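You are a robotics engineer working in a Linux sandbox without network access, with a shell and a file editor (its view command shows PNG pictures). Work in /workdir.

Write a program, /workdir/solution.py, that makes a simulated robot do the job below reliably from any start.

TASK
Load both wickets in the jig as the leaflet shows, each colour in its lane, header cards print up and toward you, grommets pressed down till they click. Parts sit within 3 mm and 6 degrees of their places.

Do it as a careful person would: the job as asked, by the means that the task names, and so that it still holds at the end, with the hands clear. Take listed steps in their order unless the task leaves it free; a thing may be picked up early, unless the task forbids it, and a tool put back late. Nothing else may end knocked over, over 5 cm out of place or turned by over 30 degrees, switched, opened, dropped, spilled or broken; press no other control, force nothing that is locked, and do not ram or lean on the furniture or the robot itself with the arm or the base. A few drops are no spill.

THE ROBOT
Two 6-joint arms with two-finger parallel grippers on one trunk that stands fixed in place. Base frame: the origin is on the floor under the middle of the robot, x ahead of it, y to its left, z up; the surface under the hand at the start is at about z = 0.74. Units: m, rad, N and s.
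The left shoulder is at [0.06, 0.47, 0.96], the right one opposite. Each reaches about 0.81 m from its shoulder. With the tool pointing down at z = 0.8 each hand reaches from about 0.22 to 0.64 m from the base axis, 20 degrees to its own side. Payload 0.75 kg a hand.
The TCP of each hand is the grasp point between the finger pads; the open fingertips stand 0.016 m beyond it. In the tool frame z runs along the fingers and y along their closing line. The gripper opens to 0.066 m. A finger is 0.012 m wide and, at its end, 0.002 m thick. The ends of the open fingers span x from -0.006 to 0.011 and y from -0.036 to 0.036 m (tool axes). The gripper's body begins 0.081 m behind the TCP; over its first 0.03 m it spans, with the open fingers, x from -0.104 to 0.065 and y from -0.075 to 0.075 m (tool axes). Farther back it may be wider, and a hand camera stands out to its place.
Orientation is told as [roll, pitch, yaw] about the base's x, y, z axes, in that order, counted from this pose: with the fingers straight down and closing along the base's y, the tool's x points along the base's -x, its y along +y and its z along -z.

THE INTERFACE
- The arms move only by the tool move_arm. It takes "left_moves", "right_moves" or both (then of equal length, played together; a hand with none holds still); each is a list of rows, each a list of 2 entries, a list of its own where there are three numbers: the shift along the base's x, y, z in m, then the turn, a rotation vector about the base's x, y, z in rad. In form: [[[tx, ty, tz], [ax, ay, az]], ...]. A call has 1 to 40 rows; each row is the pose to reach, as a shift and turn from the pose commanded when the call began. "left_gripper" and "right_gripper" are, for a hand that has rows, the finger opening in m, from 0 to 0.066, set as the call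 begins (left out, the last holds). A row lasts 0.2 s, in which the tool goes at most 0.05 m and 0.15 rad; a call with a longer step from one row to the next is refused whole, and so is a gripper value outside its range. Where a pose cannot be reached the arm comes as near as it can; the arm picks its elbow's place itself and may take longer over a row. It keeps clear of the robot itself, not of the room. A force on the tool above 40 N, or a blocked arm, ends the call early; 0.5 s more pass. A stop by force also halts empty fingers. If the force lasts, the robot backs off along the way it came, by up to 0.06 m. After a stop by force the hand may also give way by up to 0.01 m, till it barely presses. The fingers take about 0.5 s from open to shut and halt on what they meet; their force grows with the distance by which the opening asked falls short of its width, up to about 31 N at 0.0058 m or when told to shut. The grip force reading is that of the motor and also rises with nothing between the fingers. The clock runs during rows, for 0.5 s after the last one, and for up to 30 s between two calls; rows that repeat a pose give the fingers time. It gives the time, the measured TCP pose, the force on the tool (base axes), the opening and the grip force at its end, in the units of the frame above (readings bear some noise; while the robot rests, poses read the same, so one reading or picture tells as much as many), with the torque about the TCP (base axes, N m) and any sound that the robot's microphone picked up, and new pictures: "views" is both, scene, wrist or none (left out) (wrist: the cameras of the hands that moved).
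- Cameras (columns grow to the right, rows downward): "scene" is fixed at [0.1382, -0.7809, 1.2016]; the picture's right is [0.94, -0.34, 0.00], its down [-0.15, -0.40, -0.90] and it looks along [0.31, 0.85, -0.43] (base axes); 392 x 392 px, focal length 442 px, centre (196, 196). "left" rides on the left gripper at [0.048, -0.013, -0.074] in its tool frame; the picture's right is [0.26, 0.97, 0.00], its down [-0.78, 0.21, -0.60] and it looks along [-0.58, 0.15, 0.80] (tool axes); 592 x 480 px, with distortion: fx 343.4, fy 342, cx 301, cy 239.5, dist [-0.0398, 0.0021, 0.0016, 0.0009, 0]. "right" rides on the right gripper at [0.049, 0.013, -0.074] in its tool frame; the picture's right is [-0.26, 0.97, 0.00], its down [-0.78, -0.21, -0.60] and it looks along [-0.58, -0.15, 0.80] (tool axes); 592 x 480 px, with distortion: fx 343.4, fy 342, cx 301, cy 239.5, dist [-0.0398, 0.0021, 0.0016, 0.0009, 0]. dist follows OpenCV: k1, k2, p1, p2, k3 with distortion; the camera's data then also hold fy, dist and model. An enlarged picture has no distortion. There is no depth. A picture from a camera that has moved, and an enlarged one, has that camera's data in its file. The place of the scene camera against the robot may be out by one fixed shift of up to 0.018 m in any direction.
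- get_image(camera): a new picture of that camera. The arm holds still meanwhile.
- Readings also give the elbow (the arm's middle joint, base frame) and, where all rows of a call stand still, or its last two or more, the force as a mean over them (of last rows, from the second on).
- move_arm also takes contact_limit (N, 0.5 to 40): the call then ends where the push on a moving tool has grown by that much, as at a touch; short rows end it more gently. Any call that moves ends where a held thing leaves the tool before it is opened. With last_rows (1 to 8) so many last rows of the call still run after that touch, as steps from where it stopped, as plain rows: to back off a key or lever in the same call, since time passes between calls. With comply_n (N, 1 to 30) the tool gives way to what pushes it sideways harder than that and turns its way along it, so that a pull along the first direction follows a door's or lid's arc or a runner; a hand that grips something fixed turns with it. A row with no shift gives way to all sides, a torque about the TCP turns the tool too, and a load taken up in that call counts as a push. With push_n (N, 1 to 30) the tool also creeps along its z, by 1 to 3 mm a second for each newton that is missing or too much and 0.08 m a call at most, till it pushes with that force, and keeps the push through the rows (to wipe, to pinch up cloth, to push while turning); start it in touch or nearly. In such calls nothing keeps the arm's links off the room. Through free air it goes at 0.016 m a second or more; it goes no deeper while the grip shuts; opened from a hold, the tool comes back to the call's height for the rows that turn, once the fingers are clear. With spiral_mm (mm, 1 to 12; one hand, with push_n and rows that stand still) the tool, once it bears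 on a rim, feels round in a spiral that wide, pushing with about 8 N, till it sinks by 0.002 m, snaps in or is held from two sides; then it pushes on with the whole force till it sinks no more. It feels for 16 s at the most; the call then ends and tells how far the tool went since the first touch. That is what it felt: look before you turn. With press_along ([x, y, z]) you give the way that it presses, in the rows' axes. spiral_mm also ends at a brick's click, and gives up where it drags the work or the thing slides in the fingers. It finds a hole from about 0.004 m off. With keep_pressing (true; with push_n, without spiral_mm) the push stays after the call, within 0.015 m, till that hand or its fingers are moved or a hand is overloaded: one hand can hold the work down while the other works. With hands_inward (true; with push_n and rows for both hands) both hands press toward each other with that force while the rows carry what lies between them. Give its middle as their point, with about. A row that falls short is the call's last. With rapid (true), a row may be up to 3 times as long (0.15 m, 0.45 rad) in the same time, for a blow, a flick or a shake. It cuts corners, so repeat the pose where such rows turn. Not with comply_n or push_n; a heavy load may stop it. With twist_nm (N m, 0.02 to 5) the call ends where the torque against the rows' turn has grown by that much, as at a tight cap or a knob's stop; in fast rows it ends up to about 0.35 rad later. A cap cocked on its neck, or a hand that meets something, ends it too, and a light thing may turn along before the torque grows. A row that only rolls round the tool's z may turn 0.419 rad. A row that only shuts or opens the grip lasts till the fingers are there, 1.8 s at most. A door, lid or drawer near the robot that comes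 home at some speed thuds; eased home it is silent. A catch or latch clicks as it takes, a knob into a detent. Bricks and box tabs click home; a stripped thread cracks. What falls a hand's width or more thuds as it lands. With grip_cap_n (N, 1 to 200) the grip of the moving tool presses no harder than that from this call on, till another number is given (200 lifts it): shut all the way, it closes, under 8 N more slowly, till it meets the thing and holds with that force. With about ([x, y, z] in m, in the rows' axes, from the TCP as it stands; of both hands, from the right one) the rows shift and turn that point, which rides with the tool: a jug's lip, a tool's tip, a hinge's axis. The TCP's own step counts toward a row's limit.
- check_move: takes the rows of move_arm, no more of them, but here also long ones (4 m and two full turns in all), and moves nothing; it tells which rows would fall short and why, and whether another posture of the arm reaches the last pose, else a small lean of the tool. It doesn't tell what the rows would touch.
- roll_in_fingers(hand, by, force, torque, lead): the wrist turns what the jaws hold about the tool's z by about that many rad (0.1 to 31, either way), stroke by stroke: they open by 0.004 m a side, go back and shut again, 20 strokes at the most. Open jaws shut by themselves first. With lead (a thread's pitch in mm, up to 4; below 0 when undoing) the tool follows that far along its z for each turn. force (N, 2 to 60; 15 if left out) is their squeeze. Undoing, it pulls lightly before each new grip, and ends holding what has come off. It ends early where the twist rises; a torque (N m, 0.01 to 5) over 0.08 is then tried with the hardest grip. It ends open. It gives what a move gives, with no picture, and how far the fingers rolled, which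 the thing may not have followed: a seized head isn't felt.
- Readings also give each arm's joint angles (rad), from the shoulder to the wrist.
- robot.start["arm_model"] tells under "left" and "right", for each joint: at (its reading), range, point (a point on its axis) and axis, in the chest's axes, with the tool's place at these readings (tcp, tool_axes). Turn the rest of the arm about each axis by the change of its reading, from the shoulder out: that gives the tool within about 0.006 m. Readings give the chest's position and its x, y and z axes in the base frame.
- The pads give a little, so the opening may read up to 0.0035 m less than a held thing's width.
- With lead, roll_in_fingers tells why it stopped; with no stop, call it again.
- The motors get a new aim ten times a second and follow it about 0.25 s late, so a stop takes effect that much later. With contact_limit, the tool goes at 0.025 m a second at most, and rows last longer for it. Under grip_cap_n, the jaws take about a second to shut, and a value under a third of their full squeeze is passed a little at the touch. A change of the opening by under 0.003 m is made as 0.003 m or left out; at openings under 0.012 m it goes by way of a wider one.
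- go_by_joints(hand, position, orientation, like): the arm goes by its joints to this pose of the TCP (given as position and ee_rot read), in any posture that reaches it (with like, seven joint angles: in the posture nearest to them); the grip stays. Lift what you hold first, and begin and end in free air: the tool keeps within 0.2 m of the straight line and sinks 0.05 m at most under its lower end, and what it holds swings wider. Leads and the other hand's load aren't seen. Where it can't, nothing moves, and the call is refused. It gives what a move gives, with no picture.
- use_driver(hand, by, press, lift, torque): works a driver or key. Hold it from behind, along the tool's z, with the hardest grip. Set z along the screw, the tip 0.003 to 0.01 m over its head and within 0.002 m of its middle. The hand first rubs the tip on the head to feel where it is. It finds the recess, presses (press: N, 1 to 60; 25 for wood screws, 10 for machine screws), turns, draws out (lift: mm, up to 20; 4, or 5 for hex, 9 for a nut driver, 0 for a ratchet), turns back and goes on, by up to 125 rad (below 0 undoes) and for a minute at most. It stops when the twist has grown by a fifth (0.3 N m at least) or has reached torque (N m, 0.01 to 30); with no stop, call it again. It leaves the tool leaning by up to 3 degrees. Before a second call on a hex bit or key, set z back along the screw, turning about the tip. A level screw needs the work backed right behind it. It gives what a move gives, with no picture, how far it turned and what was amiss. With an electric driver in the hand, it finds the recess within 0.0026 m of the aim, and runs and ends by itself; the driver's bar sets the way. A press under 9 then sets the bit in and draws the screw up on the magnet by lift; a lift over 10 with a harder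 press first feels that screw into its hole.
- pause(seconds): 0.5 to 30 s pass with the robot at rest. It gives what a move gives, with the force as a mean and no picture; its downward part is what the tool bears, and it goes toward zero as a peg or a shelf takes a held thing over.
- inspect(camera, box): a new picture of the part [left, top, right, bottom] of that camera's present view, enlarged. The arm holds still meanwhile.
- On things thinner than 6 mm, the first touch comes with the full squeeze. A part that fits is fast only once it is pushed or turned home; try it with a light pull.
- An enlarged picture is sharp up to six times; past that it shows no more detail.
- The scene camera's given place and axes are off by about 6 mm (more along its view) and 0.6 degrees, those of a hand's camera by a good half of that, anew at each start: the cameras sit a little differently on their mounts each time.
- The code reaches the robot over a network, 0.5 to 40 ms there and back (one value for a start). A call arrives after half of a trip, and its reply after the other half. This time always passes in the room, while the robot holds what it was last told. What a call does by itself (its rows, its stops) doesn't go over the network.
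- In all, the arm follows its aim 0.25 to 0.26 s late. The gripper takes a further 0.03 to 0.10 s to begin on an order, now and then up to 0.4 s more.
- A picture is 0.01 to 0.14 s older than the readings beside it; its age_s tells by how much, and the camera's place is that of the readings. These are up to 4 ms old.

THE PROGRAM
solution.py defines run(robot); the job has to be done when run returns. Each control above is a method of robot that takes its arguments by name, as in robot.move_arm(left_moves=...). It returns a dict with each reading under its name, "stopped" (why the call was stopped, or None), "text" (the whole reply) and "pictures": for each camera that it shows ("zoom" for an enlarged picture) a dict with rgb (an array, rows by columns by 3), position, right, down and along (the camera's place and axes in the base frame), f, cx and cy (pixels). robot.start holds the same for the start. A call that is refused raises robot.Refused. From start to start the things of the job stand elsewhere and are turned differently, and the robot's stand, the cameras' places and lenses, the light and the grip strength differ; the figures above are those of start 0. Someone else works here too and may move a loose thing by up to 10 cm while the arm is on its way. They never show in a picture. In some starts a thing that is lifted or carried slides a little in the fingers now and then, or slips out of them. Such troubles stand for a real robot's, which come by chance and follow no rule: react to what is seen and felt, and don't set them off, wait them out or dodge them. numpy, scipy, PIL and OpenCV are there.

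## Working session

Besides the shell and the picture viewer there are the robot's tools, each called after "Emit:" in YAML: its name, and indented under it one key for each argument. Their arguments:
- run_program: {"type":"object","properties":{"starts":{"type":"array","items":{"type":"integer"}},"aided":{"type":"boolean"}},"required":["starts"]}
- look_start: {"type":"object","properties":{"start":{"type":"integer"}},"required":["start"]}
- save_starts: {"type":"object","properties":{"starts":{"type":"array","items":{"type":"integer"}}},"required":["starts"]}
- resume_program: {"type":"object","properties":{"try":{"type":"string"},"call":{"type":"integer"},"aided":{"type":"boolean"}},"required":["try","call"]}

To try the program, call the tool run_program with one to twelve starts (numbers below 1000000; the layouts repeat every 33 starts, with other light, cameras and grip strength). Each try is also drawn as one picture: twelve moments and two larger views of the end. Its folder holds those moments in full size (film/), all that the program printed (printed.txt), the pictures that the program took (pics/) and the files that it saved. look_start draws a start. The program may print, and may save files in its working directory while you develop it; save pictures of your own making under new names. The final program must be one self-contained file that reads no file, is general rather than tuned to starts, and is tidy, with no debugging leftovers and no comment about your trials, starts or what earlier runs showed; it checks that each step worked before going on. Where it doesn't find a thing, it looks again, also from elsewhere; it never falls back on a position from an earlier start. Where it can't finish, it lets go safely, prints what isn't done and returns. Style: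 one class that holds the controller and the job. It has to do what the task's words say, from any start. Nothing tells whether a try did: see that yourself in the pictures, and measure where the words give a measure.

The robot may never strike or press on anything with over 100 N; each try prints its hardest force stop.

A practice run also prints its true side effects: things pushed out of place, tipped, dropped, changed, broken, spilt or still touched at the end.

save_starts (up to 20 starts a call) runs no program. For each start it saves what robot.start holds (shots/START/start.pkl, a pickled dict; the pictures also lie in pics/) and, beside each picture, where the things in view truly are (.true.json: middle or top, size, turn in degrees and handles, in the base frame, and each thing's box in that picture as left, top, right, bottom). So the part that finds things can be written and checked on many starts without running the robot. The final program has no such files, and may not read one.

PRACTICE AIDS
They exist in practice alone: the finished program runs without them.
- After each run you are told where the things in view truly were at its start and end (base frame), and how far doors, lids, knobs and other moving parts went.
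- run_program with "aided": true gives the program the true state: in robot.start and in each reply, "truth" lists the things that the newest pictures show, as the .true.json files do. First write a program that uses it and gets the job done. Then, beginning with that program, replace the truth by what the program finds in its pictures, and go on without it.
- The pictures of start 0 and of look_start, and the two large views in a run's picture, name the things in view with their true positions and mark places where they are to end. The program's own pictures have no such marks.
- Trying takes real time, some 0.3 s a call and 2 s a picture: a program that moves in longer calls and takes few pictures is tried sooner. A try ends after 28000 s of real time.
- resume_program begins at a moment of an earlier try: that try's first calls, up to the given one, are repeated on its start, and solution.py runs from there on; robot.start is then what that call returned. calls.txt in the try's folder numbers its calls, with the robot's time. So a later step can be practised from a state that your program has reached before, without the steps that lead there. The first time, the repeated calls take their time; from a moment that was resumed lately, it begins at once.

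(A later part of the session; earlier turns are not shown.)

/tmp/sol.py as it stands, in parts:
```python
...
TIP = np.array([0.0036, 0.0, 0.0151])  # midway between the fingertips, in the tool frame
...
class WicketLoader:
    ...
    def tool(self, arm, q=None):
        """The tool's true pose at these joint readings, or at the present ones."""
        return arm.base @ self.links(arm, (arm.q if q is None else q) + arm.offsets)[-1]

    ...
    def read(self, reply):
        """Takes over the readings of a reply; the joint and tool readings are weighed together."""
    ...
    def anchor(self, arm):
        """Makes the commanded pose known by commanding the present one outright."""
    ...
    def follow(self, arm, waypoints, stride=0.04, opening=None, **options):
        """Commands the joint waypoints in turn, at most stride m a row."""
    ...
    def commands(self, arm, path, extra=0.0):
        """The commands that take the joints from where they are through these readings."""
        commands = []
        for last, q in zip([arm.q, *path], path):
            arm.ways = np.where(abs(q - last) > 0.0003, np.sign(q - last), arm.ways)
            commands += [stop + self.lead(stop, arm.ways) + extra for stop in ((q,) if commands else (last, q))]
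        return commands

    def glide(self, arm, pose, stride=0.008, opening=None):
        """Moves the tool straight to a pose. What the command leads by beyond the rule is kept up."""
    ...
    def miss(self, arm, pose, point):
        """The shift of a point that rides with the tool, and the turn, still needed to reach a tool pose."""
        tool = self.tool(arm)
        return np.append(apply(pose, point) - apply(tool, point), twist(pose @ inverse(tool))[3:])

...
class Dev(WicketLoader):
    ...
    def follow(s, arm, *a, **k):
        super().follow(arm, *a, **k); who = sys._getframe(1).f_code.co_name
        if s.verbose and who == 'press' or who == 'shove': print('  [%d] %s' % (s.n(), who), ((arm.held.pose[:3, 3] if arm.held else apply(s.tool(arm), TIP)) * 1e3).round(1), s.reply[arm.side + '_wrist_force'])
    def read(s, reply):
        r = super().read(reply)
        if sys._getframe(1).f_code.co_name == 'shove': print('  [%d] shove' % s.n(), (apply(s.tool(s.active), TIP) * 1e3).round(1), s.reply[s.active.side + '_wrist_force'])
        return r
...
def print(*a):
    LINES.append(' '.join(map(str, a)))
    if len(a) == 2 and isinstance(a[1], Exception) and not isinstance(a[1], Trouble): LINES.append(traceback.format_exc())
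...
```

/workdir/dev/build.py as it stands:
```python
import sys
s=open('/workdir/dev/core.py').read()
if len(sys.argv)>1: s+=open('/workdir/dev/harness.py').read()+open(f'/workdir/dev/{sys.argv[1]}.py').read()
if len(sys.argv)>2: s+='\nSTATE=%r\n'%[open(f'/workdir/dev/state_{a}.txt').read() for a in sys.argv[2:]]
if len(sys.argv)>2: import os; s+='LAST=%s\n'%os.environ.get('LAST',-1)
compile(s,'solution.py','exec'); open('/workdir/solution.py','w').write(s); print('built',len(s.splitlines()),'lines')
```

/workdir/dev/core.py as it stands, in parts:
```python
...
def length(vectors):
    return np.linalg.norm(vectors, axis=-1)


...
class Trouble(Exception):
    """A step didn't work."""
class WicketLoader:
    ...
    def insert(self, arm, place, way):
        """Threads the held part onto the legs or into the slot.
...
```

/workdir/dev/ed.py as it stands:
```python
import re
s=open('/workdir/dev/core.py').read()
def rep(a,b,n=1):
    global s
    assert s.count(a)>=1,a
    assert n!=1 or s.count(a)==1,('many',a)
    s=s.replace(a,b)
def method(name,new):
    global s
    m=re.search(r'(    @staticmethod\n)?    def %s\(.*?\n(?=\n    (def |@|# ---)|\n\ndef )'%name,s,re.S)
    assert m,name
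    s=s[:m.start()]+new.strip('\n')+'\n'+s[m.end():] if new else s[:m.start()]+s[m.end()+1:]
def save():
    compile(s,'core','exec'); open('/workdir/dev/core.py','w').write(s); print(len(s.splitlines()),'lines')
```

Emit:
resume_program:
  try: "079_start404"
  call: 767

```text
start 404: the program ran to its end; ended at 1501 s after 188 calls; force stops 0; side effects: wk grommet00 is still touched; picture: runs/082_start404/film.png
truly, at the start (base frame, m): wire wicket middle [0.553, 0.187, 0.786], turned -84.0 degrees; backing card middle [0.388, 0.317, 0.756], turned -72.0 degrees; blue bag wad middle [0.379, 0.18, 0.747], turned -86.0 degrees; blue bag wad middle [0.415, 0.472, 0.747], turned 100.0 degrees; header card middle [0.533, 0.363, 0.756], turned -72.0 degrees; wire wicket middle [0.574, -0.158, 0.786], turned -103.0 degrees; backing card middle [0.367, -0.371, 0.756], turned -106.0 degrees; pink bag wad middle [0.36, -0.142, 0.747], turned -101.0 degrees; pink bag wad middle [0.476, -0.265, 0.747], turned -89.0 degrees; header card middle [0.513, -0.413, 0.756], turned -106.0 degrees; rubber grommet middle [0.609, -0.049, 0.746], turned 122.0 degrees; rubber grommet middle [0.671, 0.282, 0.746], turned -149.0 degrees; rubber grommet middle [0.598, -0.288, 0.746], turned 128.0 degrees; rubber grommet middle [0.627, 0.05, 0.746], turned 112.0 degrees; card rest middle [0.412, -0.384, 0.747], turned -106.0 degrees; wire holder middle [0.574, -0.158, 0.753], turned -103.0 degrees
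truly, at the end (base frame, m): wire wicket middle [0.53, 0.052, 0.786], turned -90.0 degrees; blue bag wad middle [0.452, 0.052, 0.777], turned -90.0 degrees; blue bag wad middle [0.453, 0.052, 0.791], turned -90.0 degrees; header card middle [0.524, 0.053, 0.8], turned -90.0 degrees; pink bag wad middle [0.453, -0.05, 0.791], turned -90.0 degrees; pink bag wad middle [0.453, -0.05, 0.777], turned -90.0 degrees; header card middle [0.526, -0.051, 0.8], turned -91.0 degrees; rubber grommet middle [0.543, 0.049, 0.866], turned 117.0 degrees; rubber grommet middle [0.671, 0.282, 0.746], turned -149.0 degrees; rubber grommet middle [0.53, 0.068, 0.809], turned 136.0 degrees; wire holder middle [0.553, 0.187, 0.753], turned -84.0 degrees; leaflet middle [0.793, 0.023, 0.873], turned -88.0 degrees; card rest middle [0.433, 0.331, 0.747], turned -72.0 degrees; folded teal t-shirt middle [0.397, 0.86, 0.771], turned -89.0 degrees; folded teal t-shirt middle [0.4, 0.865, 0.75], turned -91.0 degrees
real 214 s []
```

```bash
cd /workdir; cat runs/082*/dev.txt | cut -c1-170
```

```text
    0.47 F -23/2 -5/3 -1/1
    0.47 F 2/4 7/4 0/1
    0.47 F -16/1 -3/2 2/2
    0.47 F 11/6 4/1 -1/2
    0.47 F -9/0 10/1 0/1
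    0.47 F 12/6 3/1 -1/0
    0.47 F -6/1 -6/2 -0/0
    0.47 F -10/3 5/3 -11/2 17/3 -9/1 -11/2 4/1
    0.47 F 20/9 9/2 0/0
    0.47 F 19/8 19/5 -22/3 4/2 1/1
    0.47 F -2/6 6/3 9/3 5/2 -0/2
    0.47 F 2/4 -7/1 0/1
    0.47 F 21/7 -20/3 22/4 -6/1 3/1
== 0.47 F [2, 2, 2, 2, 2, 2, 2, 1, 9, 2, 4, 4, 2, 1, 4, 1]
    0.47 H -25/3 11/2 5/1 0/1
    0.47 H 1/3 6/1 13/2 -3/2 -2/0
    0.47 H 13/5 -7/1 -21/2 2/2
    0.47 H -8/4 7/3 0/3
    0.47 H 16/6 7/3 -0/1
    0.47 H -5/3 -5/4 -9/2 -12/0 -1/1
    0.47 H 15/8 6/2 8/2 -8/2 21/4 -6/1 -5/0
    0.47 H 20/6 -4/1 0/1
    0.47 H 3/5 2/2 3/1 -1/1
    0.47 H -12/3 6/2 9/2 10/1 1/1
    0.47 H 7/7 6/4 0/0
== 0.47 H [3, 4, 1, 3, 2, 2, 4, 9, 1, 2, 1, 1, 3, 4, 1, 2]
    0.47 G 1/4 16/3 3/2 8/2 0/1
    0.47 G -17/1 6/2 11/2 -10/1 -11/1 9/1 -4/1
    0.47 G 9/7 8/3 10/3 -11/3 -5/1 7/1 11/2
    0.47 G -12/3 6/2 1/0
    0.47 G 12/8 5/3 3/1 -10/2 15/3 -17/3 4/1
    0.47 G -4/3 7/3 1/1
    0.47 G 12/7 4/1 5/0 -10/1 -2/1
    0.47 G -10/4 5/3 2/1
    0.47 G 19/9 5/1 11/2 -10/2 3/2
    0.47 G 19/7 -9/2 -2/1
    0.47 G -1/5 10/2 9/2 -8/1 -3/1
    0.47 G 5/4 6/2 10/3 -18/3 9/3 -2/0
    0.47 G 20/8 -6/2 -8/3 10/0 12/3 -20/4 19/3
== 0.47 G [1, 4, 6, 9, 2, 6, 2, 4, 2, 4, 2, 4, 5, 1, 9, 1]
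```

```bash
cd /workdir; cat > dev/e19.py <<'E'
VERBOSE = ()
def experiment(job):
    arm = job.arms[1]; job.anchor(arm); r = np.random.default_rng(1)
    for q2 in (0.47, 0.6):
        q = np.array([0.82, 1.08 - (q2 - 0.47) / 2, q2, 0.02, 0.99, 0.12]); pose = job.tool(arm, q)
        for k in range(5):
            job.follow(arm, job.commands(arm, [q + (0, -0.2, 0.2, 0, 0, 0), q + (0, -0.04, 0.04, 0, 0, 0) * r.uniform(-0.3, 1, 6)]), 0.025)
            for again in range(3):
                job.glide(arm, pose); rows = []
                for n in range(5):
                    rows.append('%.0f(%.0f,%.0f)' % (job.miss(arm, pose, TIP)[2] * 1e3, *(arm.command - arm.q)[1:3] * 1e3))
                    if n == 2: job.read(job.robot.pause(seconds=0.7))
                    elif n < 4: job.follow(arm, [arm.command] * 2)
                print(q2, k, ' '.join(rows))
E
python dev/build.py e19 079_start404_750
```

```text
built 2188 lines
```

Emit:
resume_program:
  try: "079_start404"
  call: 767

```text
start 404: the program ran to its end; ended at 1366 s after 161 calls; force stops 0; side effects: wk grommet00 is still touched; picture: runs/083_start404/film.png
truly, at the start (base frame, m): wire wicket middle [0.553, 0.187, 0.786], turned -84.0 degrees; backing card middle [0.388, 0.317, 0.756], turned -72.0 degrees; blue bag wad middle [0.379, 0.18, 0.747], turned -86.0 degrees; blue bag wad middle [0.415, 0.472, 0.747], turned 100.0 degrees; header card middle [0.533, 0.363, 0.756], turned -72.0 degrees; wire wicket middle [0.574, -0.158, 0.786], turned -103.0 degrees; backing card middle [0.367, -0.371, 0.756], turned -106.0 degrees; pink bag wad middle [0.36, -0.142, 0.747], turned -101.0 degrees; pink bag wad middle [0.476, -0.265, 0.747], turned -89.0 degrees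; header card middle [0.513, -0.413, 0.756], turned -106.0 degrees; rubber grommet middle [0.609, -0.049, 0.746], turned 122.0 degrees; rubber grommet middle [0.671, 0.282, 0.746], turned -149.0 degrees; rubber grommet middle [0.598, -0.288, 0.746], turned 128.0 degrees; rubber grommet middle [0.627, 0.05, 0.746], turned 112.0 degrees; card rest middle [0.412, -0.384, 0.747], turned -106.0 degrees; wire holder middle [0.574, -0.158, 0.753], turned -103.0 degrees
truly, at the end (base frame, m): wire wicket middle [0.53, 0.052, 0.786], turned -90.0 degrees; backing card middle [0.452, 0.053, 0.768], turned -90.0 degrees; blue bag wad middle [0.452, 0.052, 0.777], turned -90.0 degrees; blue bag wad middle [0.453, 0.052, 0.791], turned -90.0 degrees; header card middle [0.524, 0.053, 0.8], turned -90.0 degrees; wire wicket middle [0.53, -0.051, 0.786], turned -90.0 degrees; pink bag wad middle [0.453, -0.05, 0.791], turned -90.0 degrees; pink bag wad middle [0.453, -0.05, 0.777], turned -90.0 degrees; header card middle [0.526, -0.051, 0.8], turned -91.0 degrees; rubber grommet middle [0.532, 0.034, 0.864], turned 117.0 degrees; rubber grommet middle [0.53, 0.068, 0.809], turned 136.0 degrees; wire holder middle [0.553, 0.187, 0.753], turned -84.0 degrees; leaflet middle [0.793, 0.023, 0.873], turned -88.0 degrees; card rest middle [0.433, 0.331, 0.747], turned -72.0 degrees; folded teal t-shirt middle [0.397, 0.86, 0.771], turned -89.0 degrees; folded teal t-shirt middle [0.4, 0.865, 0.75], turned -91.0 degrees
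real 116 s []
```

```bash
cd /workdir; cat runs/083*/dev.txt | cut -c1-170
```

```text
0.47 0 4(-35,39) 4(-36,40) 4(-36,40) 4(-36,40) 4(-37,41)
0.47 0 -7(-62,38) -7(-61,36) -8(-60,37) -8(-59,36) -8(-59,36)
0.47 0 -6(-45,-2) -6(-45,-1) -6(-44,-2) -6(-43,-4) -7(-43,-3)
0.47 1 -0(-30,26) -0(-30,26) -0(-30,26) -0(-31,28) -0(-31,28)
0.47 1 -5(-42,-10) -5(-40,-12) -6(-40,-12) -6(-40,-12) -6(-39,-12)
0.47 1 0(-4,-22) 0(-4,-22) 1(-5,-21) 1(-5,-21) 1(-5,-21)
0.47 2 -6(-6,-10) -5(-6,-11) -5(-7,-12) -4(-7,-12) -4(-8,-12)
0.47 2 6(-29,19) 7(-29,17) 7(-29,17) 7(-28,15) 8(-29,15)
0.47 2 -10(-35,-10) -10(-35,-10) -10(-34,-10) -11(-33,-11) -11(-33,-11)
0.47 3 9(-14,-12) 9(-14,-11) 9(-14,-10) 8(-14,-10) 8(-15,-10)
0.47 3 -6(-40,-4) -7(-39,-4) -7(-39,-2) -8(-39,-2) -8(-38,-3)
0.47 3 12(-5,-39) 12(-5,-39) 12(-5,-39) 12(-5,-40) 12(-5,-40)
0.47 4 5(10,-53) 5(10,-53) 5(10,-53) 5(8,-50) 5(8,-51)
0.47 4 13(-14,-26) 12(-13,-26) 12(-13,-26) 12(-13,-25) 12(-14,-24)
0.47 4 -10(-47,11) -10(-47,11) -11(-46,11) -11(-45,9) -11(-44,9)
0.6 0 6(-11,-12) 6(-11,-11) 6(-12,-9) 6(-12,-9) 6(-12,-9)
0.6 0 1(-48,-1) 0(-46,-2) -0(-45,-2) -1(-45,-2) -1(-45,-2)
0.6 0 -1(-44,-1) -2(-43,-0) -2(-42,-1) -3(-42,1) -3(-42,1)
0.6 1 4(-3,-21) 4(-3,-21) 4(-4,-20) 4(-4,-20) 4(-4,-19)
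0.6 1 -0(-35,-20) -1(-34,-20) -1(-34,-20) -1(-33,-20) -2(-33,-20)
0.6 1 6(0,-40) 6(0,-41) 6(0,-41) 6(-0,-41) 7(0,-42)
0.6 2 3(-3,-25) 3(-3,-25) 3(-4,-23) 3(-4,-23) 3(-5,-23)
0.6 2 -5(-38,-6) -5(-38,-6) -4(-37,-7) -5(-37,-8) -5(-36,-9)
0.6 2 8(-13,-9) 8(-13,-11) 9(-13,-11) 9(-13,-11) 9(-13,-11)
0.6 3 5(-6,-20) 5(-6,-20) 5(-6,-19) 5(-7,-18) 5(-7,-18)
0.6 3 -3(-40,-3) -3(-39,-4) -3(-39,-4) -4(-38,-5) -4(-38,-4)
0.6 3 -0(-10,2) 0(-10,2) 1(-10,1) 2(-12,-1) 4(-10,-10)
0.6 4 7(-6,-27) 7(-6,-27) 8(-6,-27) 8(-6,-28) 8(-6,-29)
0.6 4 -0(-41,-11) -1(-41,-10) -1(-39,-10) -2(-39,-10) -2(-38,-9)
0.6 4 -1(-37,-2) -2(-36,-2) -3(-36,-1) -3(-35,-0) -3(-36,0)
```

```bash
cd /workdir; python - <<'E'
import sys; sys.path.insert(0,'dev')
import ed
ed.method('settle','''
    def settle(self, arm, pose, point=TIP):
        """Brings the tool to within a few millimetres of a pose in free air.

        An outstretched arm scatters in height, so it is let off with a place somewhat above.
        """
        for attempt in range(7):
            miss = self.miss(arm, pose, point)
            miss[2] -= np.clip(miss[2], -0.003 * max(attempt - 1, 0), 0)
            if length(miss[:3]) < 0.0025 + 0.0003 * attempt and length(miss[3:]) < 0.02:
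                return
            if attempt == 3:
                self.anchor(arm)
            self.glide(arm, pose)
        raise Trouble(f"the {arm.side} arm stays off its aim")
''')
ed.save()
E
python dev/build.py; cp solution.py dev/final_v5.py; cp dev/core.py dev/core_v5.py; awk 'length>120' solution.py | wc -l; python -m pyflakes solution.py 2>&1 | head
```

```text
2028 lines
built 2028 lines
0
python3.13: No module named pyflakes
```

Emit:
run_program:
  starts: [429,432,433,436,437,438,441,443,447,451,455,459]

```text
start 429: the program ran to its end; ended at 1229 s after 846 calls; force stops 0; side effects: none; picture: runs/084_start429/film.png
truly, at the start (base frame, m): wire wicket middle [0.467, 0.214, 0.786], turned -106.0 degrees; backing card middle [0.344, 0.386, 0.756], turned -107.0 degrees; blue bag wad middle [0.319, 0.13, 0.747], turned -88.0 degrees; blue bag wad middle [0.308, 0.257, 0.747], turned -81.0 degrees; header card middle [0.489, 0.341, 0.756], turned -107.0 degrees; wire wicket middle [0.487, -0.211, 0.786], turned -81.0 degrees; backing card middle [0.369, -0.337, 0.756], turned -86.0 degrees; pink bag wad middle [0.329, -0.143, 0.747], turned -98.0 degrees; pink bag wad middle [0.322, -0.247, 0.747], turned -83.0 degrees; header card middle [0.52, -0.326, 0.756], turned -86.0 degrees; rubber grommet middle [0.522, 0.185, 0.746], turned -3.0 degrees; rubber grommet middle [0.566, 0.341, 0.746], turned -178.0 degrees; rubber grommet middle [0.652, -0.222, 0.746], turned -171.0 degrees; rubber grommet middle [0.498, -0.149, 0.746], turned 122.0 degrees; wire holder middle [0.487, -0.211, 0.753], turned -81.0 degrees; card rest middle [0.415, -0.334, 0.747], turned -86.0 degrees
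truly, at the end (base frame, m): wire wicket middle [0.48, 0.052, 0.786], turned -90.0 degrees; backing card middle [0.402, 0.052, 0.768], turned -90.0 degrees; blue bag wad middle [0.402, 0.053, 0.791], turned -90.0 degrees; blue bag wad middle [0.402, 0.053, 0.777], turned -90.0 degrees; header card middle [0.474, 0.052, 0.8], turned -90.0 degrees; wire wicket middle [0.48, -0.052, 0.786], turned -90.0 degrees; pink bag wad middle [0.403, -0.052, 0.791], turned -90.0 degrees; pink bag wad middle [0.403, -0.052, 0.777], turned -90.0 degrees; header card middle [0.474, -0.052, 0.8], turned -90.0 degrees; rubber grommet middle [0.48, 0.036, 0.808], turned -26.0 degrees; rubber grommet middle [0.48, 0.068, 0.808], turned 152.0 degrees; rubber grommet middle [0.48, -0.068, 0.808], turned -171.0 degrees; rubber grommet middle [0.48, -0.036, 0.808], turned 99.0 degrees; card rest middle [0.389, 0.372, 0.747], turned -107.0 degrees; card rest middle [0.415, -0.334, 0.747], turned -86.0 degrees; wire holder middle [0.465, 0.214, 0.753], turned -106.0 degrees
Done: both wickets are loaded.

start 432: the program ran to its end; ended at 1473 s after 1030 calls; force stops 0; side effects: none; picture: runs/084_start432/film.png
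truly, at the start (base frame, m): wire wicket middle [0.503, 0.382, 0.786], turned -121.0 degrees; backing card middle [0.33, 0.531, 0.756], turned -76.0 degrees; blue bag wad middle [0.356, 0.308, 0.747], turned -91.0 degrees; blue bag wad middle [0.349, 0.386, 0.747], turned -87.0 degrees; header card middle [0.477, 0.567, 0.756], turned -76.0 degrees; wire wicket middle [0.553, -0.007, 0.786], turned -79.0 degrees; backing card middle [0.418, -0.251, 0.756], turned -72.0 degrees; pink bag wad middle [0.31, -0.008, 0.747], turned -88.0 degrees; pink bag wad middle [0.369, -0.105, 0.747], turned -85.0 degrees; header card middle [0.563, -0.204, 0.756], turned -72.0 degrees; rubber grommet middle [0.585, 0.22, 0.746], turned 131.0 degrees; rubber grommet middle [0.571, 0.334, 0.746], turned 93.0 degrees; rubber grommet middle [0.577, 0.079, 0.746], turned 29.0 degrees; wire holder middle [0.503, 0.382, 0.753], turned -121.0 degrees; wire holder middle [0.553, -0.007, 0.753], turned -79.0 degrees; card rest middle [0.463, -0.237, 0.747], turned -72.0 degrees
truly, at the end (base frame, m): wire wicket middle [0.48, 0.202, 0.786], turned -90.0 degrees; backing card middle [0.403, 0.202, 0.768], turned -90.0 degrees; blue bag wad middle [0.402, 0.202, 0.777], turned -90.0 degrees; blue bag wad middle [0.403, 0.202, 0.791], turned -90.0 degrees; header card middle [0.475, 0.202, 0.8], turned -90.0 degrees; wire wicket middle [0.48, 0.098, 0.786], turned -90.0 degrees; backing card middle [0.403, 0.098, 0.768], turned -90.0 degrees; pink bag wad middle [0.402, 0.098, 0.777], turned -90.0 degrees; pink bag wad middle [0.403, 0.098, 0.791], turned -90.0 degrees; header card middle [0.475, 0.097, 0.8], turned -90.0 degrees; rubber grommet middle [0.48, 0.114, 0.808], turned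 115.0 degrees; rubber grommet middle [0.48, 0.186, 0.808], turned 78.0 degrees; rubber grommet middle [0.48, 0.082, 0.808], turned 132.0 degrees; rubber grommet middle [0.48, 0.218, 0.808], turned 61.0 degrees; card rest middle [0.375, 0.542, 0.747], turned -76.0 degrees; wire holder middle [0.501, 0.381, 0.753], turned -121.0 degrees
Trouble: the header isn't where it was
Done: both wickets are loaded.

start 433: the program ran to its end; ended at 1316 s after 944 calls; force stops 0; side effects: none; picture: runs/084_start433/film.png
truly, at the start (base frame, m): wire wicket middle [0.469, 0.063, 0.786], turned -101.0 degrees; backing card middle [0.348, 0.245, 0.756], turned -90.0 degrees; blue bag wad middle [0.307, 0.074, 0.747], turned -85.0 degrees; blue bag wad middle [0.342, 0.17, 0.747], turned -88.0 degrees; header card middle [0.5, 0.245, 0.756], turned -90.0 degrees; wire wicket middle [0.454, -0.239, 0.786], turned -83.0 degrees; backing card middle [0.323, -0.445, 0.756], turned -77.0 degrees; pink bag wad middle [0.309, -0.29, 0.747], turned -68.0 degrees; pink bag wad middle [0.596, -0.491, 0.747], turned 17.0 degrees; header card middle [0.471, -0.411, 0.756], turned -77.0 degrees; rubber grommet middle [0.529, 0.152, 0.746], turned -70.0 degrees; rubber grommet middle [0.517, -0.318, 0.746], turned 35.0 degrees; wire holder middle [0.469, 0.063, 0.753], turned -101.0 degrees; wire holder middle [0.454, -0.239, 0.753], turned -83.0 degrees; card rest middle [0.369, -0.435, 0.747], turned -77.0 degrees; card rest middle [0.395, 0.245, 0.747], turned -90.0 degrees
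truly, at the end (base frame, m): backing card middle [0.402, -0.048, 0.768], turned -90.0 degrees; blue bag wad middle [0.403, -0.048, 0.777], turned -90.0 degrees; blue bag wad middle [0.402, -0.048, 0.791], turned -90.0 degrees; header card middle [0.474, -0.048, 0.8], turned -90.0 degrees; wire wicket middle [0.48, -0.152, 0.786], turned -90.0 degrees; backing card middle [0.402, -0.152, 0.768], turned -90.0 degrees; pink bag wad middle [0.402, -0.153, 0.777], turned -90.0 degrees; pink bag wad middle [0.403, -0.152, 0.791], turned -90.0 degrees; header card middle [0.475, -0.152, 0.8], turned -90.0 degrees; rubber grommet middle [0.48, -0.064, 0.809], turned -133.0 degrees; card rest middle [0.369, -0.435, 0.747], turned -77.0 degrees; card rest middle [0.394, 0.245, 0.747], turned -90.0 degrees; wire holder middle [0.451, -0.239, 0.753], turned -84.0 degrees
Done: both wickets are loaded.

start 436: the program ran to its end; ended at 1436 s after 969 calls; force stops 0; side effects: none; picture: runs/084_start436/film.png
truly, at the start (base frame, m): wire wicket middle [0.608, 0.182, 0.786], turned -80.0 degrees; backing card middle [0.346, 0.412, 0.756], turned -92.0 degrees; blue bag wad middle [0.42, 0.208, 0.747], turned -96.0 degrees; blue bag wad middle [0.421, 0.305, 0.747], turned -96.0 degrees; header card middle [0.498, 0.406, 0.756], turned -92.0 degrees; wire wicket middle [0.591, -0.099, 0.786], turned -79.0 degrees; backing card middle [0.376, -0.288, 0.756], turned -91.0 degrees; pink bag wad middle [0.414, -0.118, 0.747], turned -92.0 degrees; pink bag wad middle [0.449, -0.205, 0.747], turned -87.0 degrees; header card middle [0.528, -0.29, 0.756], turned -91.0 degrees; rubber grommet middle [0.603, 0.344, 0.746], turned -45.0 degrees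; rubber grommet middle [0.395, 0.496, 0.746], turned 43.0 degrees; rubber grommet middle [0.592, -0.165, 0.746], turned 20.0 degrees; card rest middle [0.423, -0.289, 0.747], turned -91.0 degrees; wire holder middle [0.591, -0.099, 0.753], turned -79.0 degrees; wire holder middle [0.608, 0.182, 0.753], turned -80.0 degrees
truly, at the end (base frame, m): wire wicket middle [0.53, 0.102, 0.786], turned -91.0 degrees; backing card middle [0.452, 0.102, 0.768], turned -90.0 degrees; blue bag wad middle [0.453, 0.102, 0.777], turned -90.0 degrees; blue bag wad middle [0.452, 0.102, 0.791], turned -90.0 degrees; header card middle [0.524, 0.102, 0.8], turned -90.0 degrees; wire wicket middle [0.53, -0.002, 0.786], turned -90.0 degrees; backing card middle [0.452, -0.002, 0.768], turned -90.0 degrees; pink bag wad middle [0.452, -0.002, 0.777], turned -90.0 degrees; pink bag wad middle [0.452, -0.003, 0.791], turned -90.0 degrees; header card middle [0.524, -0.002, 0.8], turned -90.0 degrees; rubber grommet middle [0.53, 0.086, 0.808], turned -77.0 degrees; rubber grommet middle [0.53, 0.118, 0.808], turned -66.0 degrees; rubber grommet middle [0.53, -0.018, 0.809], turned 153.0 degrees; card rest middle [0.393, 0.41, 0.747], turned -92.0 degrees; card rest middle [0.423, -0.289, 0.747], turned -91.0 degrees
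Trouble: the pink isn't where it was
Trouble: the left arm was stopped: the blue has slipped out
Done: both wickets are loaded.

start 437: the program ran to its end; ended at 1340 s after 885 calls; force stops 0; side effects: none; picture: runs/084_start437/film.png
truly, at the start (base frame, m): wire wicket middle [0.553, 0.186, 0.786], turned -84.0 degrees; backing card middle [0.388, 0.317, 0.756], turned -72.0 degrees; blue bag wad middle [0.379, 0.18, 0.747], turned -86.0 degrees; blue bag wad middle [0.415, 0.472, 0.747], turned 100.0 degrees; header card middle [0.533, 0.363, 0.756], turned -72.0 degrees; backing card middle [0.366, -0.371, 0.756], turned -106.0 degrees; pink bag wad middle [0.36, -0.142, 0.747], turned -101.0 degrees; pink bag wad middle [0.476, -0.265, 0.747], turned -89.0 degrees; header card middle [0.512, -0.413, 0.756], turned -106.0 degrees; rubber grommet middle [0.609, -0.049, 0.746], turned 122.0 degrees; rubber grommet middle [0.672, 0.282, 0.746], turned -149.0 degrees; rubber grommet middle [0.598, -0.289, 0.746], turned 127.0 degrees; rubber grommet middle [0.627, 0.049, 0.746], turned 112.0 degrees; card rest middle [0.412, -0.384, 0.747], turned -106.0 degrees; wire holder middle [0.574, -0.158, 0.753], turned -103.0 degrees; wire holder middle [0.553, 0.186, 0.753], turned -84.0 degrees
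truly, at the end (base frame, m): wire wicket middle [0.53, 0.052, 0.786], turned -90.0 degrees; blue bag wad middle [0.453, 0.052, 0.791], turned -90.0 degrees; header card middle [0.525, 0.052, 0.8], turned -90.0 degrees; backing card middle [0.453, -0.052, 0.768], turned -90.0 degrees; pink bag wad middle [0.453, -0.052, 0.791], turned -90.0 degrees; pink bag wad middle [0.453, -0.052, 0.777], turned -90.0 degrees; header card middle [0.524, -0.052, 0.8], turned -90.0 degrees; rubber grommet middle [0.53, 0.036, 0.808], turned 117.0 degrees; rubber grommet middle [0.53, 0.068, 0.808], turned 143.0 degrees; card rest middle [0.412, -0.384, 0.747], turned -106.0 degrees; card rest middle [0.433, 0.331, 0.747], turned -72.0 degrees
Done: both wickets are loaded.

start 438: the program ran to its end; ended at 1344 s after 971 calls; force stops 0; side effects: none; picture: runs/084_start438/film.png
truly, at the start (base frame, m): wire wicket middle [0.5, 0.193, 0.786], turned -87.0 degrees; backing card middle [0.43, 0.306, 0.756], turned -90.0 degrees; blue bag wad middle [0.398, 0.115, 0.747], turned -90.0 degrees; blue bag wad middle [0.359, 0.206, 0.747], turned -100.0 degrees; header card middle [0.582, 0.305, 0.756], turned -90.0 degrees; wire wicket middle [0.538, -0.209, 0.786], turned -71.0 degrees; backing card middle [0.354, -0.44, 0.756], turned -76.0 degrees; pink bag wad middle [0.389, -0.22, 0.747], turned 93.0 degrees; pink bag wad middle [0.379, -0.314, 0.747], turned -91.0 degrees; header card middle [0.501, -0.402, 0.756], turned -76.0 degrees; rubber grommet middle [0.618, 0.088, 0.746], turned 9.0 degrees; rubber grommet middle [0.546, 0.061, 0.746], turned -8.0 degrees; rubber grommet middle [0.539, -0.329, 0.746], turned 75.0 degrees; card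 rest middle [0.4, -0.428, 0.747], turned -76.0 degrees; wire holder middle [0.538, -0.209, 0.753], turned -71.0 degrees; wire holder middle [0.5, 0.193, 0.753], turned -87.0 degrees
truly, at the end (base frame, m): wire wicket middle [0.53, 0.002, 0.786], turned -90.0 degrees; blue bag wad middle [0.453, 0.002, 0.777], turned -90.0 degrees; blue bag wad middle [0.453, 0.002, 0.791], turned -90.0 degrees; header card middle [0.525, 0.002, 0.8], turned -90.0 degrees; wire wicket middle [0.53, -0.102, 0.786], turned -90.0 degrees; backing card middle [0.452, -0.102, 0.768], turned -90.0 degrees; pink bag wad middle [0.453, -0.102, 0.791], turned -90.0 degrees; pink bag wad middle [0.453, -0.103, 0.777], turned -90.0 degrees; header card middle [0.525, -0.103, 0.8], turned -90.0 degrees; rubber grommet middle [0.53, 0.018, 0.808], turned -7.0 degrees; rubber grommet middle [0.53, -0.014, 0.808], turned 11.0 degrees; rubber grommet middle [0.53, -0.086, 0.808], turned 136.0 degrees; card rest middle [0.4, -0.428, 0.747], turned -76.0 degrees; card rest middle [0.477, 0.306, 0.747], turned -90.0 degrees
Done: both wickets are loaded.

start 441: the program ran to its end; ended at 1374 s after 901 calls; force stops 0; side effects: none; picture: runs/084_start441/film.png
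truly, at the start (base frame, m): wire wicket middle [0.568, 0.196, 0.786], turned -123.0 degrees; backing card middle [0.463, 0.36, 0.756], turned -86.0 degrees; blue bag wad middle [0.378, 0.155, 0.747], turned -106.0 degrees; blue bag wad middle [0.422, 0.255, 0.747], turned -89.0 degrees; header card middle [0.615, 0.372, 0.756], turned -86.0 degrees; wire wicket middle [0.614, -0.189, 0.786], turned -92.0 degrees; backing card middle [0.398, -0.345, 0.756], turned -90.0 degrees; pink bag wad middle [0.402, -0.151, 0.747], turned -106.0 degrees; pink bag wad middle [0.418, -0.264, 0.747], turned -92.0 degrees; header card middle [0.55, -0.345, 0.756], turned -90.0 degrees; rubber grommet middle [0.628, 0.307, 0.746], turned -69.0 degrees; rubber grommet middle [0.544, -0.42, 0.746], turned -136.0 degrees; rubber grommet middle [0.599, -0.12, 0.746], turned -176.0 degrees; card rest middle [0.445, -0.345, 0.747], turned -90.0 degrees; wire holder middle [0.614, -0.189, 0.753], turned -92.0 degrees; wire holder middle [0.568, 0.196, 0.753], turned -123.0 degrees
truly, at the end (base frame, m): wire wicket middle [0.53, 0.052, 0.786], turned -90.0 degrees; blue bag wad middle [0.453, 0.052, 0.777], turned -90.0 degrees; blue bag wad middle [0.453, 0.052, 0.791], turned -90.0 degrees; header card middle [0.525, 0.052, 0.8], turned -90.0 degrees; backing card middle [0.453, -0.051, 0.768], turned -90.0 degrees; pink bag wad middle [0.453, -0.051, 0.777], turned -90.0 degrees; pink bag wad middle [0.453, -0.052, 0.791], turned -90.0 degrees; header card middle [0.525, -0.052, 0.8], turned -90.0 degrees; rubber grommet middle [0.53, 0.068, 0.808], turned 18.0 degrees; rubber grommet middle [0.53, 0.036, 0.808], turned -114.0 degrees; card rest middle [0.445, -0.345, 0.747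], turned -90.0 degrees; card rest middle [0.51, 0.364, 0.747], turned -86.0 degrees
Trouble: the pink isn't where it was
Done: both wickets are loaded.

start 443: the program ran to its end; ended at 1379 s after 949 calls; force stops 0; side effects: none; picture: runs/084_start443/film.png
truly, at the start (base frame, m): wire wicket middle [0.579, 0.366, 0.786], turned -99.0 degrees; backing card middle [0.406, 0.481, 0.756], turned -99.0 degrees; blue bag wad middle [0.403, 0.305, 0.747], turned -91.0 degrees; blue bag wad middle [0.38, 0.386, 0.747], turned -85.0 degrees; header card middle [0.556, 0.458, 0.756], turned -99.0 degrees; wire wicket middle [0.56, 0.009, 0.786], turned -96.0 degrees; backing card middle [0.452, -0.184, 0.756], turned -86.0 degrees; pink bag wad middle [0.415, -0.012, 0.747], turned -97.0 degrees; pink bag wad middle [0.414, -0.098, 0.747], turned -89.0 degrees; header card middle [0.604, -0.174, 0.756], turned -86.0 degrees; rubber grommet middle [0.525, 0.312, 0.746], turned 92.0 degrees; rubber grommet middle [0.539, 0.581, 0.746], turned -11.0 degrees; rubber grommet middle [0.289, -0.128, 0.746], turned 59.0 degrees; rubber grommet middle [0.619, 0.05, 0.746], turned 1.0 degrees; card rest middle [0.499, -0.181, 0.747], turned -86.0 degrees; wire holder middle [0.56, 0.009, 0.753], turned -96.0 degrees
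truly, at the end (base frame, m): backing card middle [0.452, 0.203, 0.768], turned -90.0 degrees; blue bag wad middle [0.453, 0.203, 0.777], turned -90.0 degrees; blue bag wad middle [0.453, 0.202, 0.791], turned -90.0 degrees; header card middle [0.525, 0.202, 0.8], turned -90.0 degrees; wire wicket middle [0.53, 0.098, 0.786], turned -90.0 degrees; backing card middle [0.453, 0.098, 0.768], turned -90.0 degrees; pink bag wad middle [0.453, 0.098, 0.777], turned -90.0 degrees; pink bag wad middle [0.453, 0.098, 0.791], turned -90.0 degrees; header card middle [0.525, 0.098, 0.8], turned -90.0 degrees; rubber grommet middle [0.53, 0.114, 0.808], turned 78.0 degrees; rubber grommet middle [0.53, 0.186, 0.808], turned -74.0 degrees; rubber grommet middle [0.53, 0.082, 0.808], turned 99.0 degrees; card rest middle [0.452, 0.474, 0.747], turned -99.0 degrees; wire holder middle [0.576, 0.367, 0.753], turned -99.0 degrees
Done: both wickets are loaded.

start 447: the program ran to its end; ended at 1851 s after 1208 calls; force stops 0; side effects: none; picture: runs/084_start447/film.png
truly, at the start (base frame, m): wire wicket middle [0.589, 0.222, 0.786], turned -108.0 degrees; backing card middle [0.364, 0.446, 0.756], turned -91.0 degrees; blue bag wad middle [0.296, 0.274, 0.747], turned -92.0 degrees; blue bag wad middle [0.44, 0.352, 0.747], turned 89.0 degrees; header card middle [0.516, 0.445, 0.756], turned -91.0 degrees; wire wicket middle [0.552, -0.109, 0.786], turned -104.0 degrees; backing card middle [0.472, -0.27, 0.756], turned -85.0 degrees; pink bag wad middle [0.372, -0.063, 0.747], turned 101.0 degrees; pink bag wad middle [0.337, -0.169, 0.747], turned -87.0 degrees; header card middle [0.623, -0.256, 0.756], turned -85.0 degrees; rubber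 grommet middle [0.378, 0.506, 0.746], turned -157.0 degrees; rubber grommet middle [0.3, 0.549, 0.746], turned 88.0 degrees; rubber grommet middle [0.498, -0.197, 0.746], turned -26.0 degrees; rubber grommet middle [0.233, -0.288, 0.746], turned 5.0 degrees; wire holder middle [0.589, 0.222, 0.753], turned -108.0 degrees; wire holder middle [0.552, -0.109, 0.753], turned -104.0 degrees
truly, at the end (base frame, m): wire wicket middle [0.48, 0.153, 0.786], turned -90.0 degrees; backing card middle [0.402, 0.152, 0.768], turned -90.0 degrees; blue bag wad middle [0.403, 0.152, 0.777], turned -90.0 degrees; blue bag wad middle [0.403, 0.152, 0.791], turned -89.0 degrees; header card middle [0.474, 0.152, 0.8], turned -89.0 degrees; wire wicket middle [0.48, 0.048, 0.786], turned -89.0 degrees; backing card middle [0.402, 0.049, 0.768], turned -90.0 degrees; pink bag wad middle [0.403, 0.048, 0.791], turned -90.0 degrees; pink bag wad middle [0.403, 0.048, 0.777], turned -90.0 degrees; header card middle [0.474, 0.048, 0.8], turned -90.0 degrees; rubber grommet middle [0.48, 0.137, 0.808], turned 174.0 degrees; rubber grommet middle [0.48, 0.169, 0.808], turned 131.0 degrees; rubber grommet middle [0.48, 0.064, 0.808], turned 29.0 degrees; rubber grommet middle [0.48, 0.032, 0.808], turned -157.0 degrees; card rest middle [0.411, 0.446, 0.747], turned -91.0 degrees; card rest middle [0.518, -0.266, 0.747], turned -85.0 degrees
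Trouble: the right arm was stopped: the pink has slipped out
Trouble: the right arm was stopped: the pink has slipped out
Trouble: the left arm was stopped: the blue has slipped out
Trouble: the right arm was stopped: the pink has slipped out
Trouble: the header isn't where it was
Done: both wickets are loaded.

start 451: the program ran to its end; ended at 1912 s after 1260 calls; force stops 0; side effects: none; picture: runs/084_start451/film.png
truly, at the start (base frame, m): wire wicket middle [0.572, 0.256, 0.786], turned -78.0 degrees; backing card middle [0.396, 0.458, 0.756], turned -92.0 degrees; blue bag wad middle [0.408, 0.236, 0.747], turned -94.0 degrees; blue bag wad middle [0.385, 0.35, 0.747], turned 75.0 degrees; header card middle [0.548, 0.453, 0.756], turned -92.0 degrees; wire wicket middle [0.623, -0.086, 0.786], turned -66.0 degrees; backing card middle [0.398, -0.245, 0.756], turned -90.0 degrees; pink bag wad middle [0.4, -0.058, 0.747], turned -82.0 degrees; pink bag wad middle [0.431, -0.161, 0.747], turned -86.0 degrees; header card middle [0.55, -0.245, 0.756], turned -90.0 degrees; rubber grommet middle [0.538, 0.323, 0.746], turned -91.0 degrees; rubber grommet middle [0.463, 0.516, 0.746], turned 27.0 degrees; rubber grommet middle [0.642, -0.328, 0.746], turned 176.0 degrees; rubber grommet middle [0.594, -0.024, 0.746], turned -20.0 degrees; card rest middle [0.445, -0.245, 0.747], turned -90.0 degrees; wire holder middle [0.623, -0.086, 0.753], turned -66.0 degrees
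truly, at the end (base frame, m): backing card middle [0.453, 0.152, 0.768], turned -90.0 degrees; blue bag wad middle [0.453, 0.152, 0.791], turned -90.0 degrees; blue bag wad middle [0.453, 0.152, 0.777], turned -90.0 degrees; header card middle [0.524, 0.152, 0.8], turned -90.0 degrees; wire wicket middle [0.53, 0.048, 0.786], turned -90.0 degrees; backing card middle [0.453, 0.048, 0.768], turned -90.0 degrees; pink bag wad middle [0.453, 0.047, 0.777], turned -90.0 degrees; pink bag wad middle [0.453, 0.048, 0.791], turned -90.0 degrees; header card middle [0.525, 0.048, 0.8], turned -90.0 degrees; rubber grommet middle [0.53, 0.168, 0.808], turned -41.0 degrees; rubber grommet middle [0.53, 0.032, 0.808], turned -134.0 degrees; rubber grommet middle [0.53, 0.064, 0.808], turned 96.0 degrees; card rest middle [0.443, 0.456, 0.747], turned -92.0 degrees; card rest middle [0.445, -0.245, 0.747], turned -90.0 degrees
Trouble: the right arm was stopped: the backing has slipped out
Trouble: the right arm stays off its aim
Trouble: the right arm stays off its aim
Done: both wickets are loaded.

start 455: the program ran to its end; ended at 1302 s after 913 calls; force stops 0; side effects: none; picture: runs/084_start455/film.png
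truly, at the start (base frame, m): wire wicket middle [0.518, 0.191, 0.786], turned -109.0 degrees; backing card middle [0.438, 0.399, 0.756], turned -87.0 degrees; blue bag wad middle [0.375, 0.213, 0.747], turned 79.0 degrees; blue bag wad middle [0.368, 0.313, 0.747], turned -91.0 degrees; header card middle [0.59, 0.408, 0.756], turned -87.0 degrees; wire wicket middle [0.528, -0.143, 0.786], turned -99.0 degrees; backing card middle [0.312, -0.332, 0.756], turned -103.0 degrees; pink bag wad middle [0.307, -0.092, 0.747], turned -93.0 degrees; pink bag wad middle [0.376, -0.172, 0.747], turned -90.0 degrees; header card middle [0.46, -0.367, 0.756], turned -103.0 degrees; rubber grommet middle [0.548, 0.334, 0.746], turned 33.0 degrees; rubber grommet middle [0.321, 0.471, 0.746], turned -125.0 degrees; rubber grommet middle [0.247, 0.116, 0.746], turned -120.0 degrees; rubber grommet middle [0.59, -0.169, 0.746], turned -42.0 degrees; wire holder middle [0.518, 0.191, 0.753], turned -109.0 degrees; wire holder middle [0.528, -0.143, 0.753], turned -99.0 degrees
truly, at the end (base frame, m): backing card middle [0.403, 0.103, 0.768], turned -90.0 degrees; blue bag wad middle [0.402, 0.102, 0.791], turned -90.0 degrees; blue bag wad middle [0.403, 0.102, 0.777], turned -90.0 degrees; header card middle [0.474, 0.102, 0.8], turned -90.0 degrees; wire wicket middle [0.48, -0.002, 0.786], turned -90.0 degrees; backing card middle [0.402, -0.003, 0.768], turned -90.0 degrees; pink bag wad middle [0.403, -0.002, 0.791], turned -90.0 degrees; pink bag wad middle [0.403, -0.002, 0.777], turned -90.0 degrees; header card middle [0.475, -0.002, 0.8], turned -90.0 degrees; rubber grommet middle [0.48, 0.086, 0.808], turned -14.0 degrees; rubber grommet middle [0.48, 0.118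, 0.808], turned -49.0 degrees; rubber grommet middle [0.48, 0.014, 0.808], turned -9.0 degrees; rubber grommet middle [0.48, -0.018, 0.808], turned -27.0 degrees; card rest middle [0.358, -0.343, 0.747], turned -103.0 degrees; card rest middle [0.485, 0.402, 0.747], turned -87.0 degrees
Done: both wickets are loaded.

start 459: the program ran to its end; ended at 1465 s after 1011 calls; force stops 0; side effects: none; picture: runs/084_start459/film.png
truly, at the start (base frame, m): wire wicket middle [0.523, 0.255, 0.786], turned -72.0 degrees; backing card middle [0.363, 0.487, 0.756], turned -103.0 degrees; blue bag wad middle [0.36, 0.243, 0.747], turned -81.0 degrees; blue bag wad middle [0.405, 0.355, 0.747], turned -89.0 degrees; header card middle [0.512, 0.454, 0.756], turned -103.0 degrees; wire wicket middle [0.558, -0.069, 0.786], turned -95.0 degrees; backing card middle [0.383, -0.24, 0.756], turned -86.0 degrees; pink bag wad middle [0.416, -0.053, 0.747], turned -88.0 degrees; pink bag wad middle [0.389, -0.147, 0.747], turned -92.0 degrees; header card middle [0.535, -0.23, 0.756], turned -86.0 degrees; rubber grommet middle [0.577, 0.273, 0.746], turned 11.0 degrees; rubber grommet middle [0.542, -0.337, 0.746], turned 118.0 degrees; rubber grommet middle [0.395, -0.325, 0.746], turned 131.0 degrees; wire holder middle [0.523, 0.255, 0.753], turned -72.0 degrees; card rest middle [0.43, -0.237, 0.747], turned -86.0 degrees; wire holder middle [0.558, -0.069, 0.753], turned -95.0 degrees
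truly, at the end (base frame, m): backing card middle [0.453, 0.153, 0.768], turned -90.0 degrees; blue bag wad middle [0.452, 0.152, 0.791], turned -90.0 degrees; blue bag wad middle [0.452, 0.153, 0.777], turned -90.0 degrees; header card middle [0.524, 0.152, 0.8], turned -90.0 degrees; wire wicket middle [0.53, 0.048, 0.786], turned -90.0 degrees; pink bag wad middle [0.453, 0.048, 0.791], turned -90.0 degrees; header card middle [0.525, 0.048, 0.8], turned -90.0 degrees; rubber grommet middle [0.53, 0.032, 0.808], turned 166.0 degrees; rubber grommet middle [0.53, 0.064, 0.808], turned -153.0 degrees; card rest middle [0.409, 0.477, 0.747], turned -103.0 degrees; card rest middle [0.43, -0.237, 0.747], turned -86.0 degrees; wire holder middle [0.521, 0.256, 0.753], turned -72.0 degrees
Done: both wickets are loaded.
```

```bash
cd /workdir; cat dev/ends.py; python dev/ends.py 084
```

```text
import sys,glob,cv2,numpy as np,os,re
tiles=[]
for d in sorted(glob.glob(f'/workdir/runs/{sys.argv[1]}_*'),key=lambda d:int(d.split('start')[-1])):
    P=sorted([p for p in glob.glob(d+'/pics/*.png') if 'scene' not in p],key=lambda p:int(os.path.basename(p).split('_')[0]))[-4:]
    for p in (P[0],P[3]):
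        im=cv2.imread(p)[120:320,200:410].copy()
        cv2.putText(im,d.split('start')[-1],(2,14),0,.5,(0,255,255),1); tiles.append(im)
while len(tiles)%6: tiles.append(0*tiles[0])
cv2.imwrite('/workdir/dev/t.png',np.vstack([np.hstack(tiles[i:i+6]) for i in range(0,len(tiles),6)]))
```

View /workdir/dev/t.png

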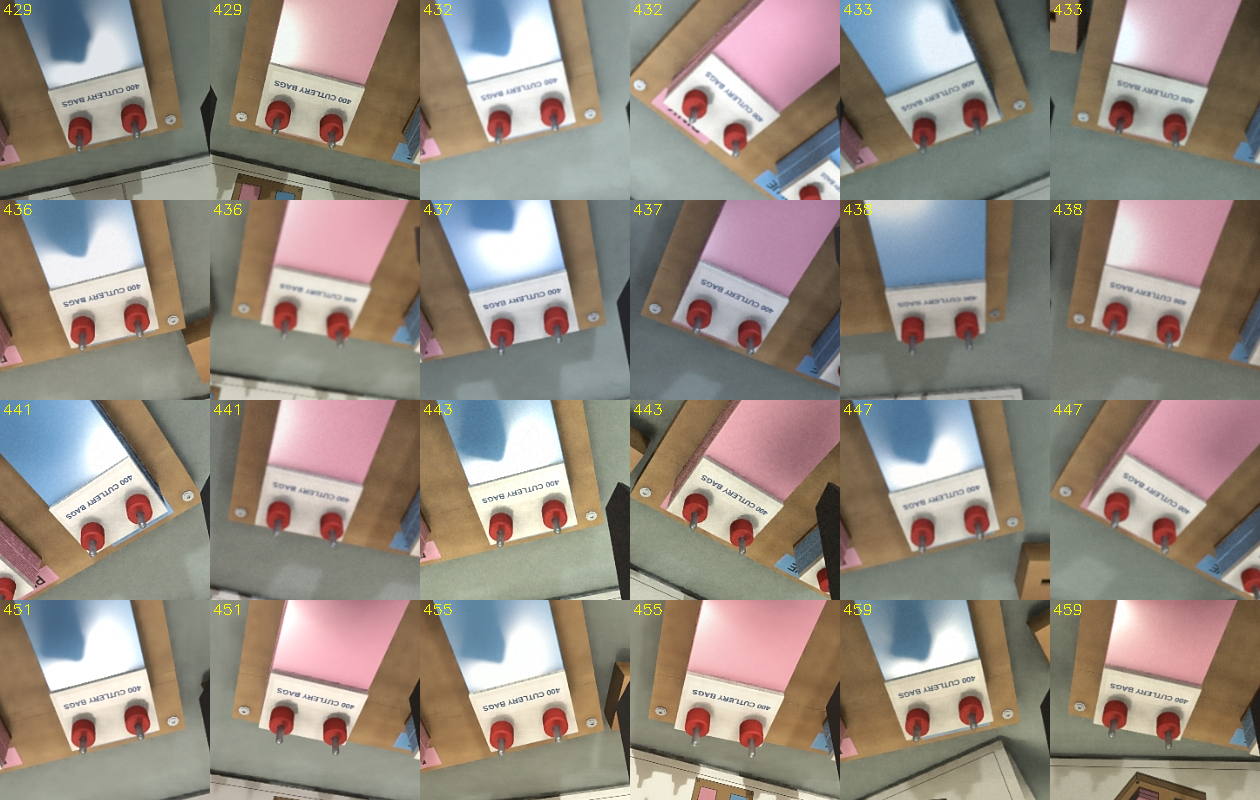

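```bash
cd /workdir; cat dev/useq.py; ls runs/084_start447/pics/*.png | wc -l; grep -v "move_arm$" runs/084_start447/calls.txt | head -30; python - <<'E'
import glob,cv2,numpy as np,os
P=sorted([p for p in glob.glob('/workdir/runs/084_start447/pics/*.png') if 'scene' not in p],key=lambda p:int(os.path.basename(p).split('_')[0]))
P=P[55:175]
T=[]
for p in P:
    im=cv2.resize(cv2.imread(p),(128,104),interpolation=cv2.INTER_AREA); cv2.putText(im,os.path.basename(p)[:5],(2,12),0,.4,(0,255,255),1); T.append(im)
while len(T)%12: T.append(0*T[0])
cv2.imwrite('/workdir/dev/t.png',np.vstack([np.hstack(T[i:i+12]) for i in range(0,len(T),12)]))
E
```

```text
"""montage of an unlogged run's pictures by file number"""
import sys,glob,os,cv2,numpy as np
run=sys.argv[1]; lo,hi=map(int,sys.argv[2].split('-')); W=int(os.environ.get('W',6)); s=float(os.environ.get('S',.36)); ims=[]
F=sorted((int(os.path.basename(f).split('_')[0]),f) for f in glob.glob(f'/workdir/runs/{run}/pics/*.png'))
for n,f in F:
    if lo<=n<=hi:
        im=cv2.resize(cv2.imread(f),(int(592*s),int(480*s)),interpolation=cv2.INTER_AREA); cv2.putText(im,os.path.basename(f)[:-4],(2,14),0,.5,(0,255,255),1); ims.append(im)
print(len(ims),[n for n,f in F if lo<=n<=hi])
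while len(ims)%W: ims.append(0*ims[0])
cv2.imwrite('/workdir/dev/t.png',np.vstack([np.hstack(ims[i:i+W]) for i in range(0,len(ims),W)]))
199
1 0.7 s go_by_joints
2 1.5 s go_by_joints
423 622.8 s go_by_joints
456 688.3 s go_by_joints
538 828.5 s go_by_joints
625 980.8 s go_by_joints
```

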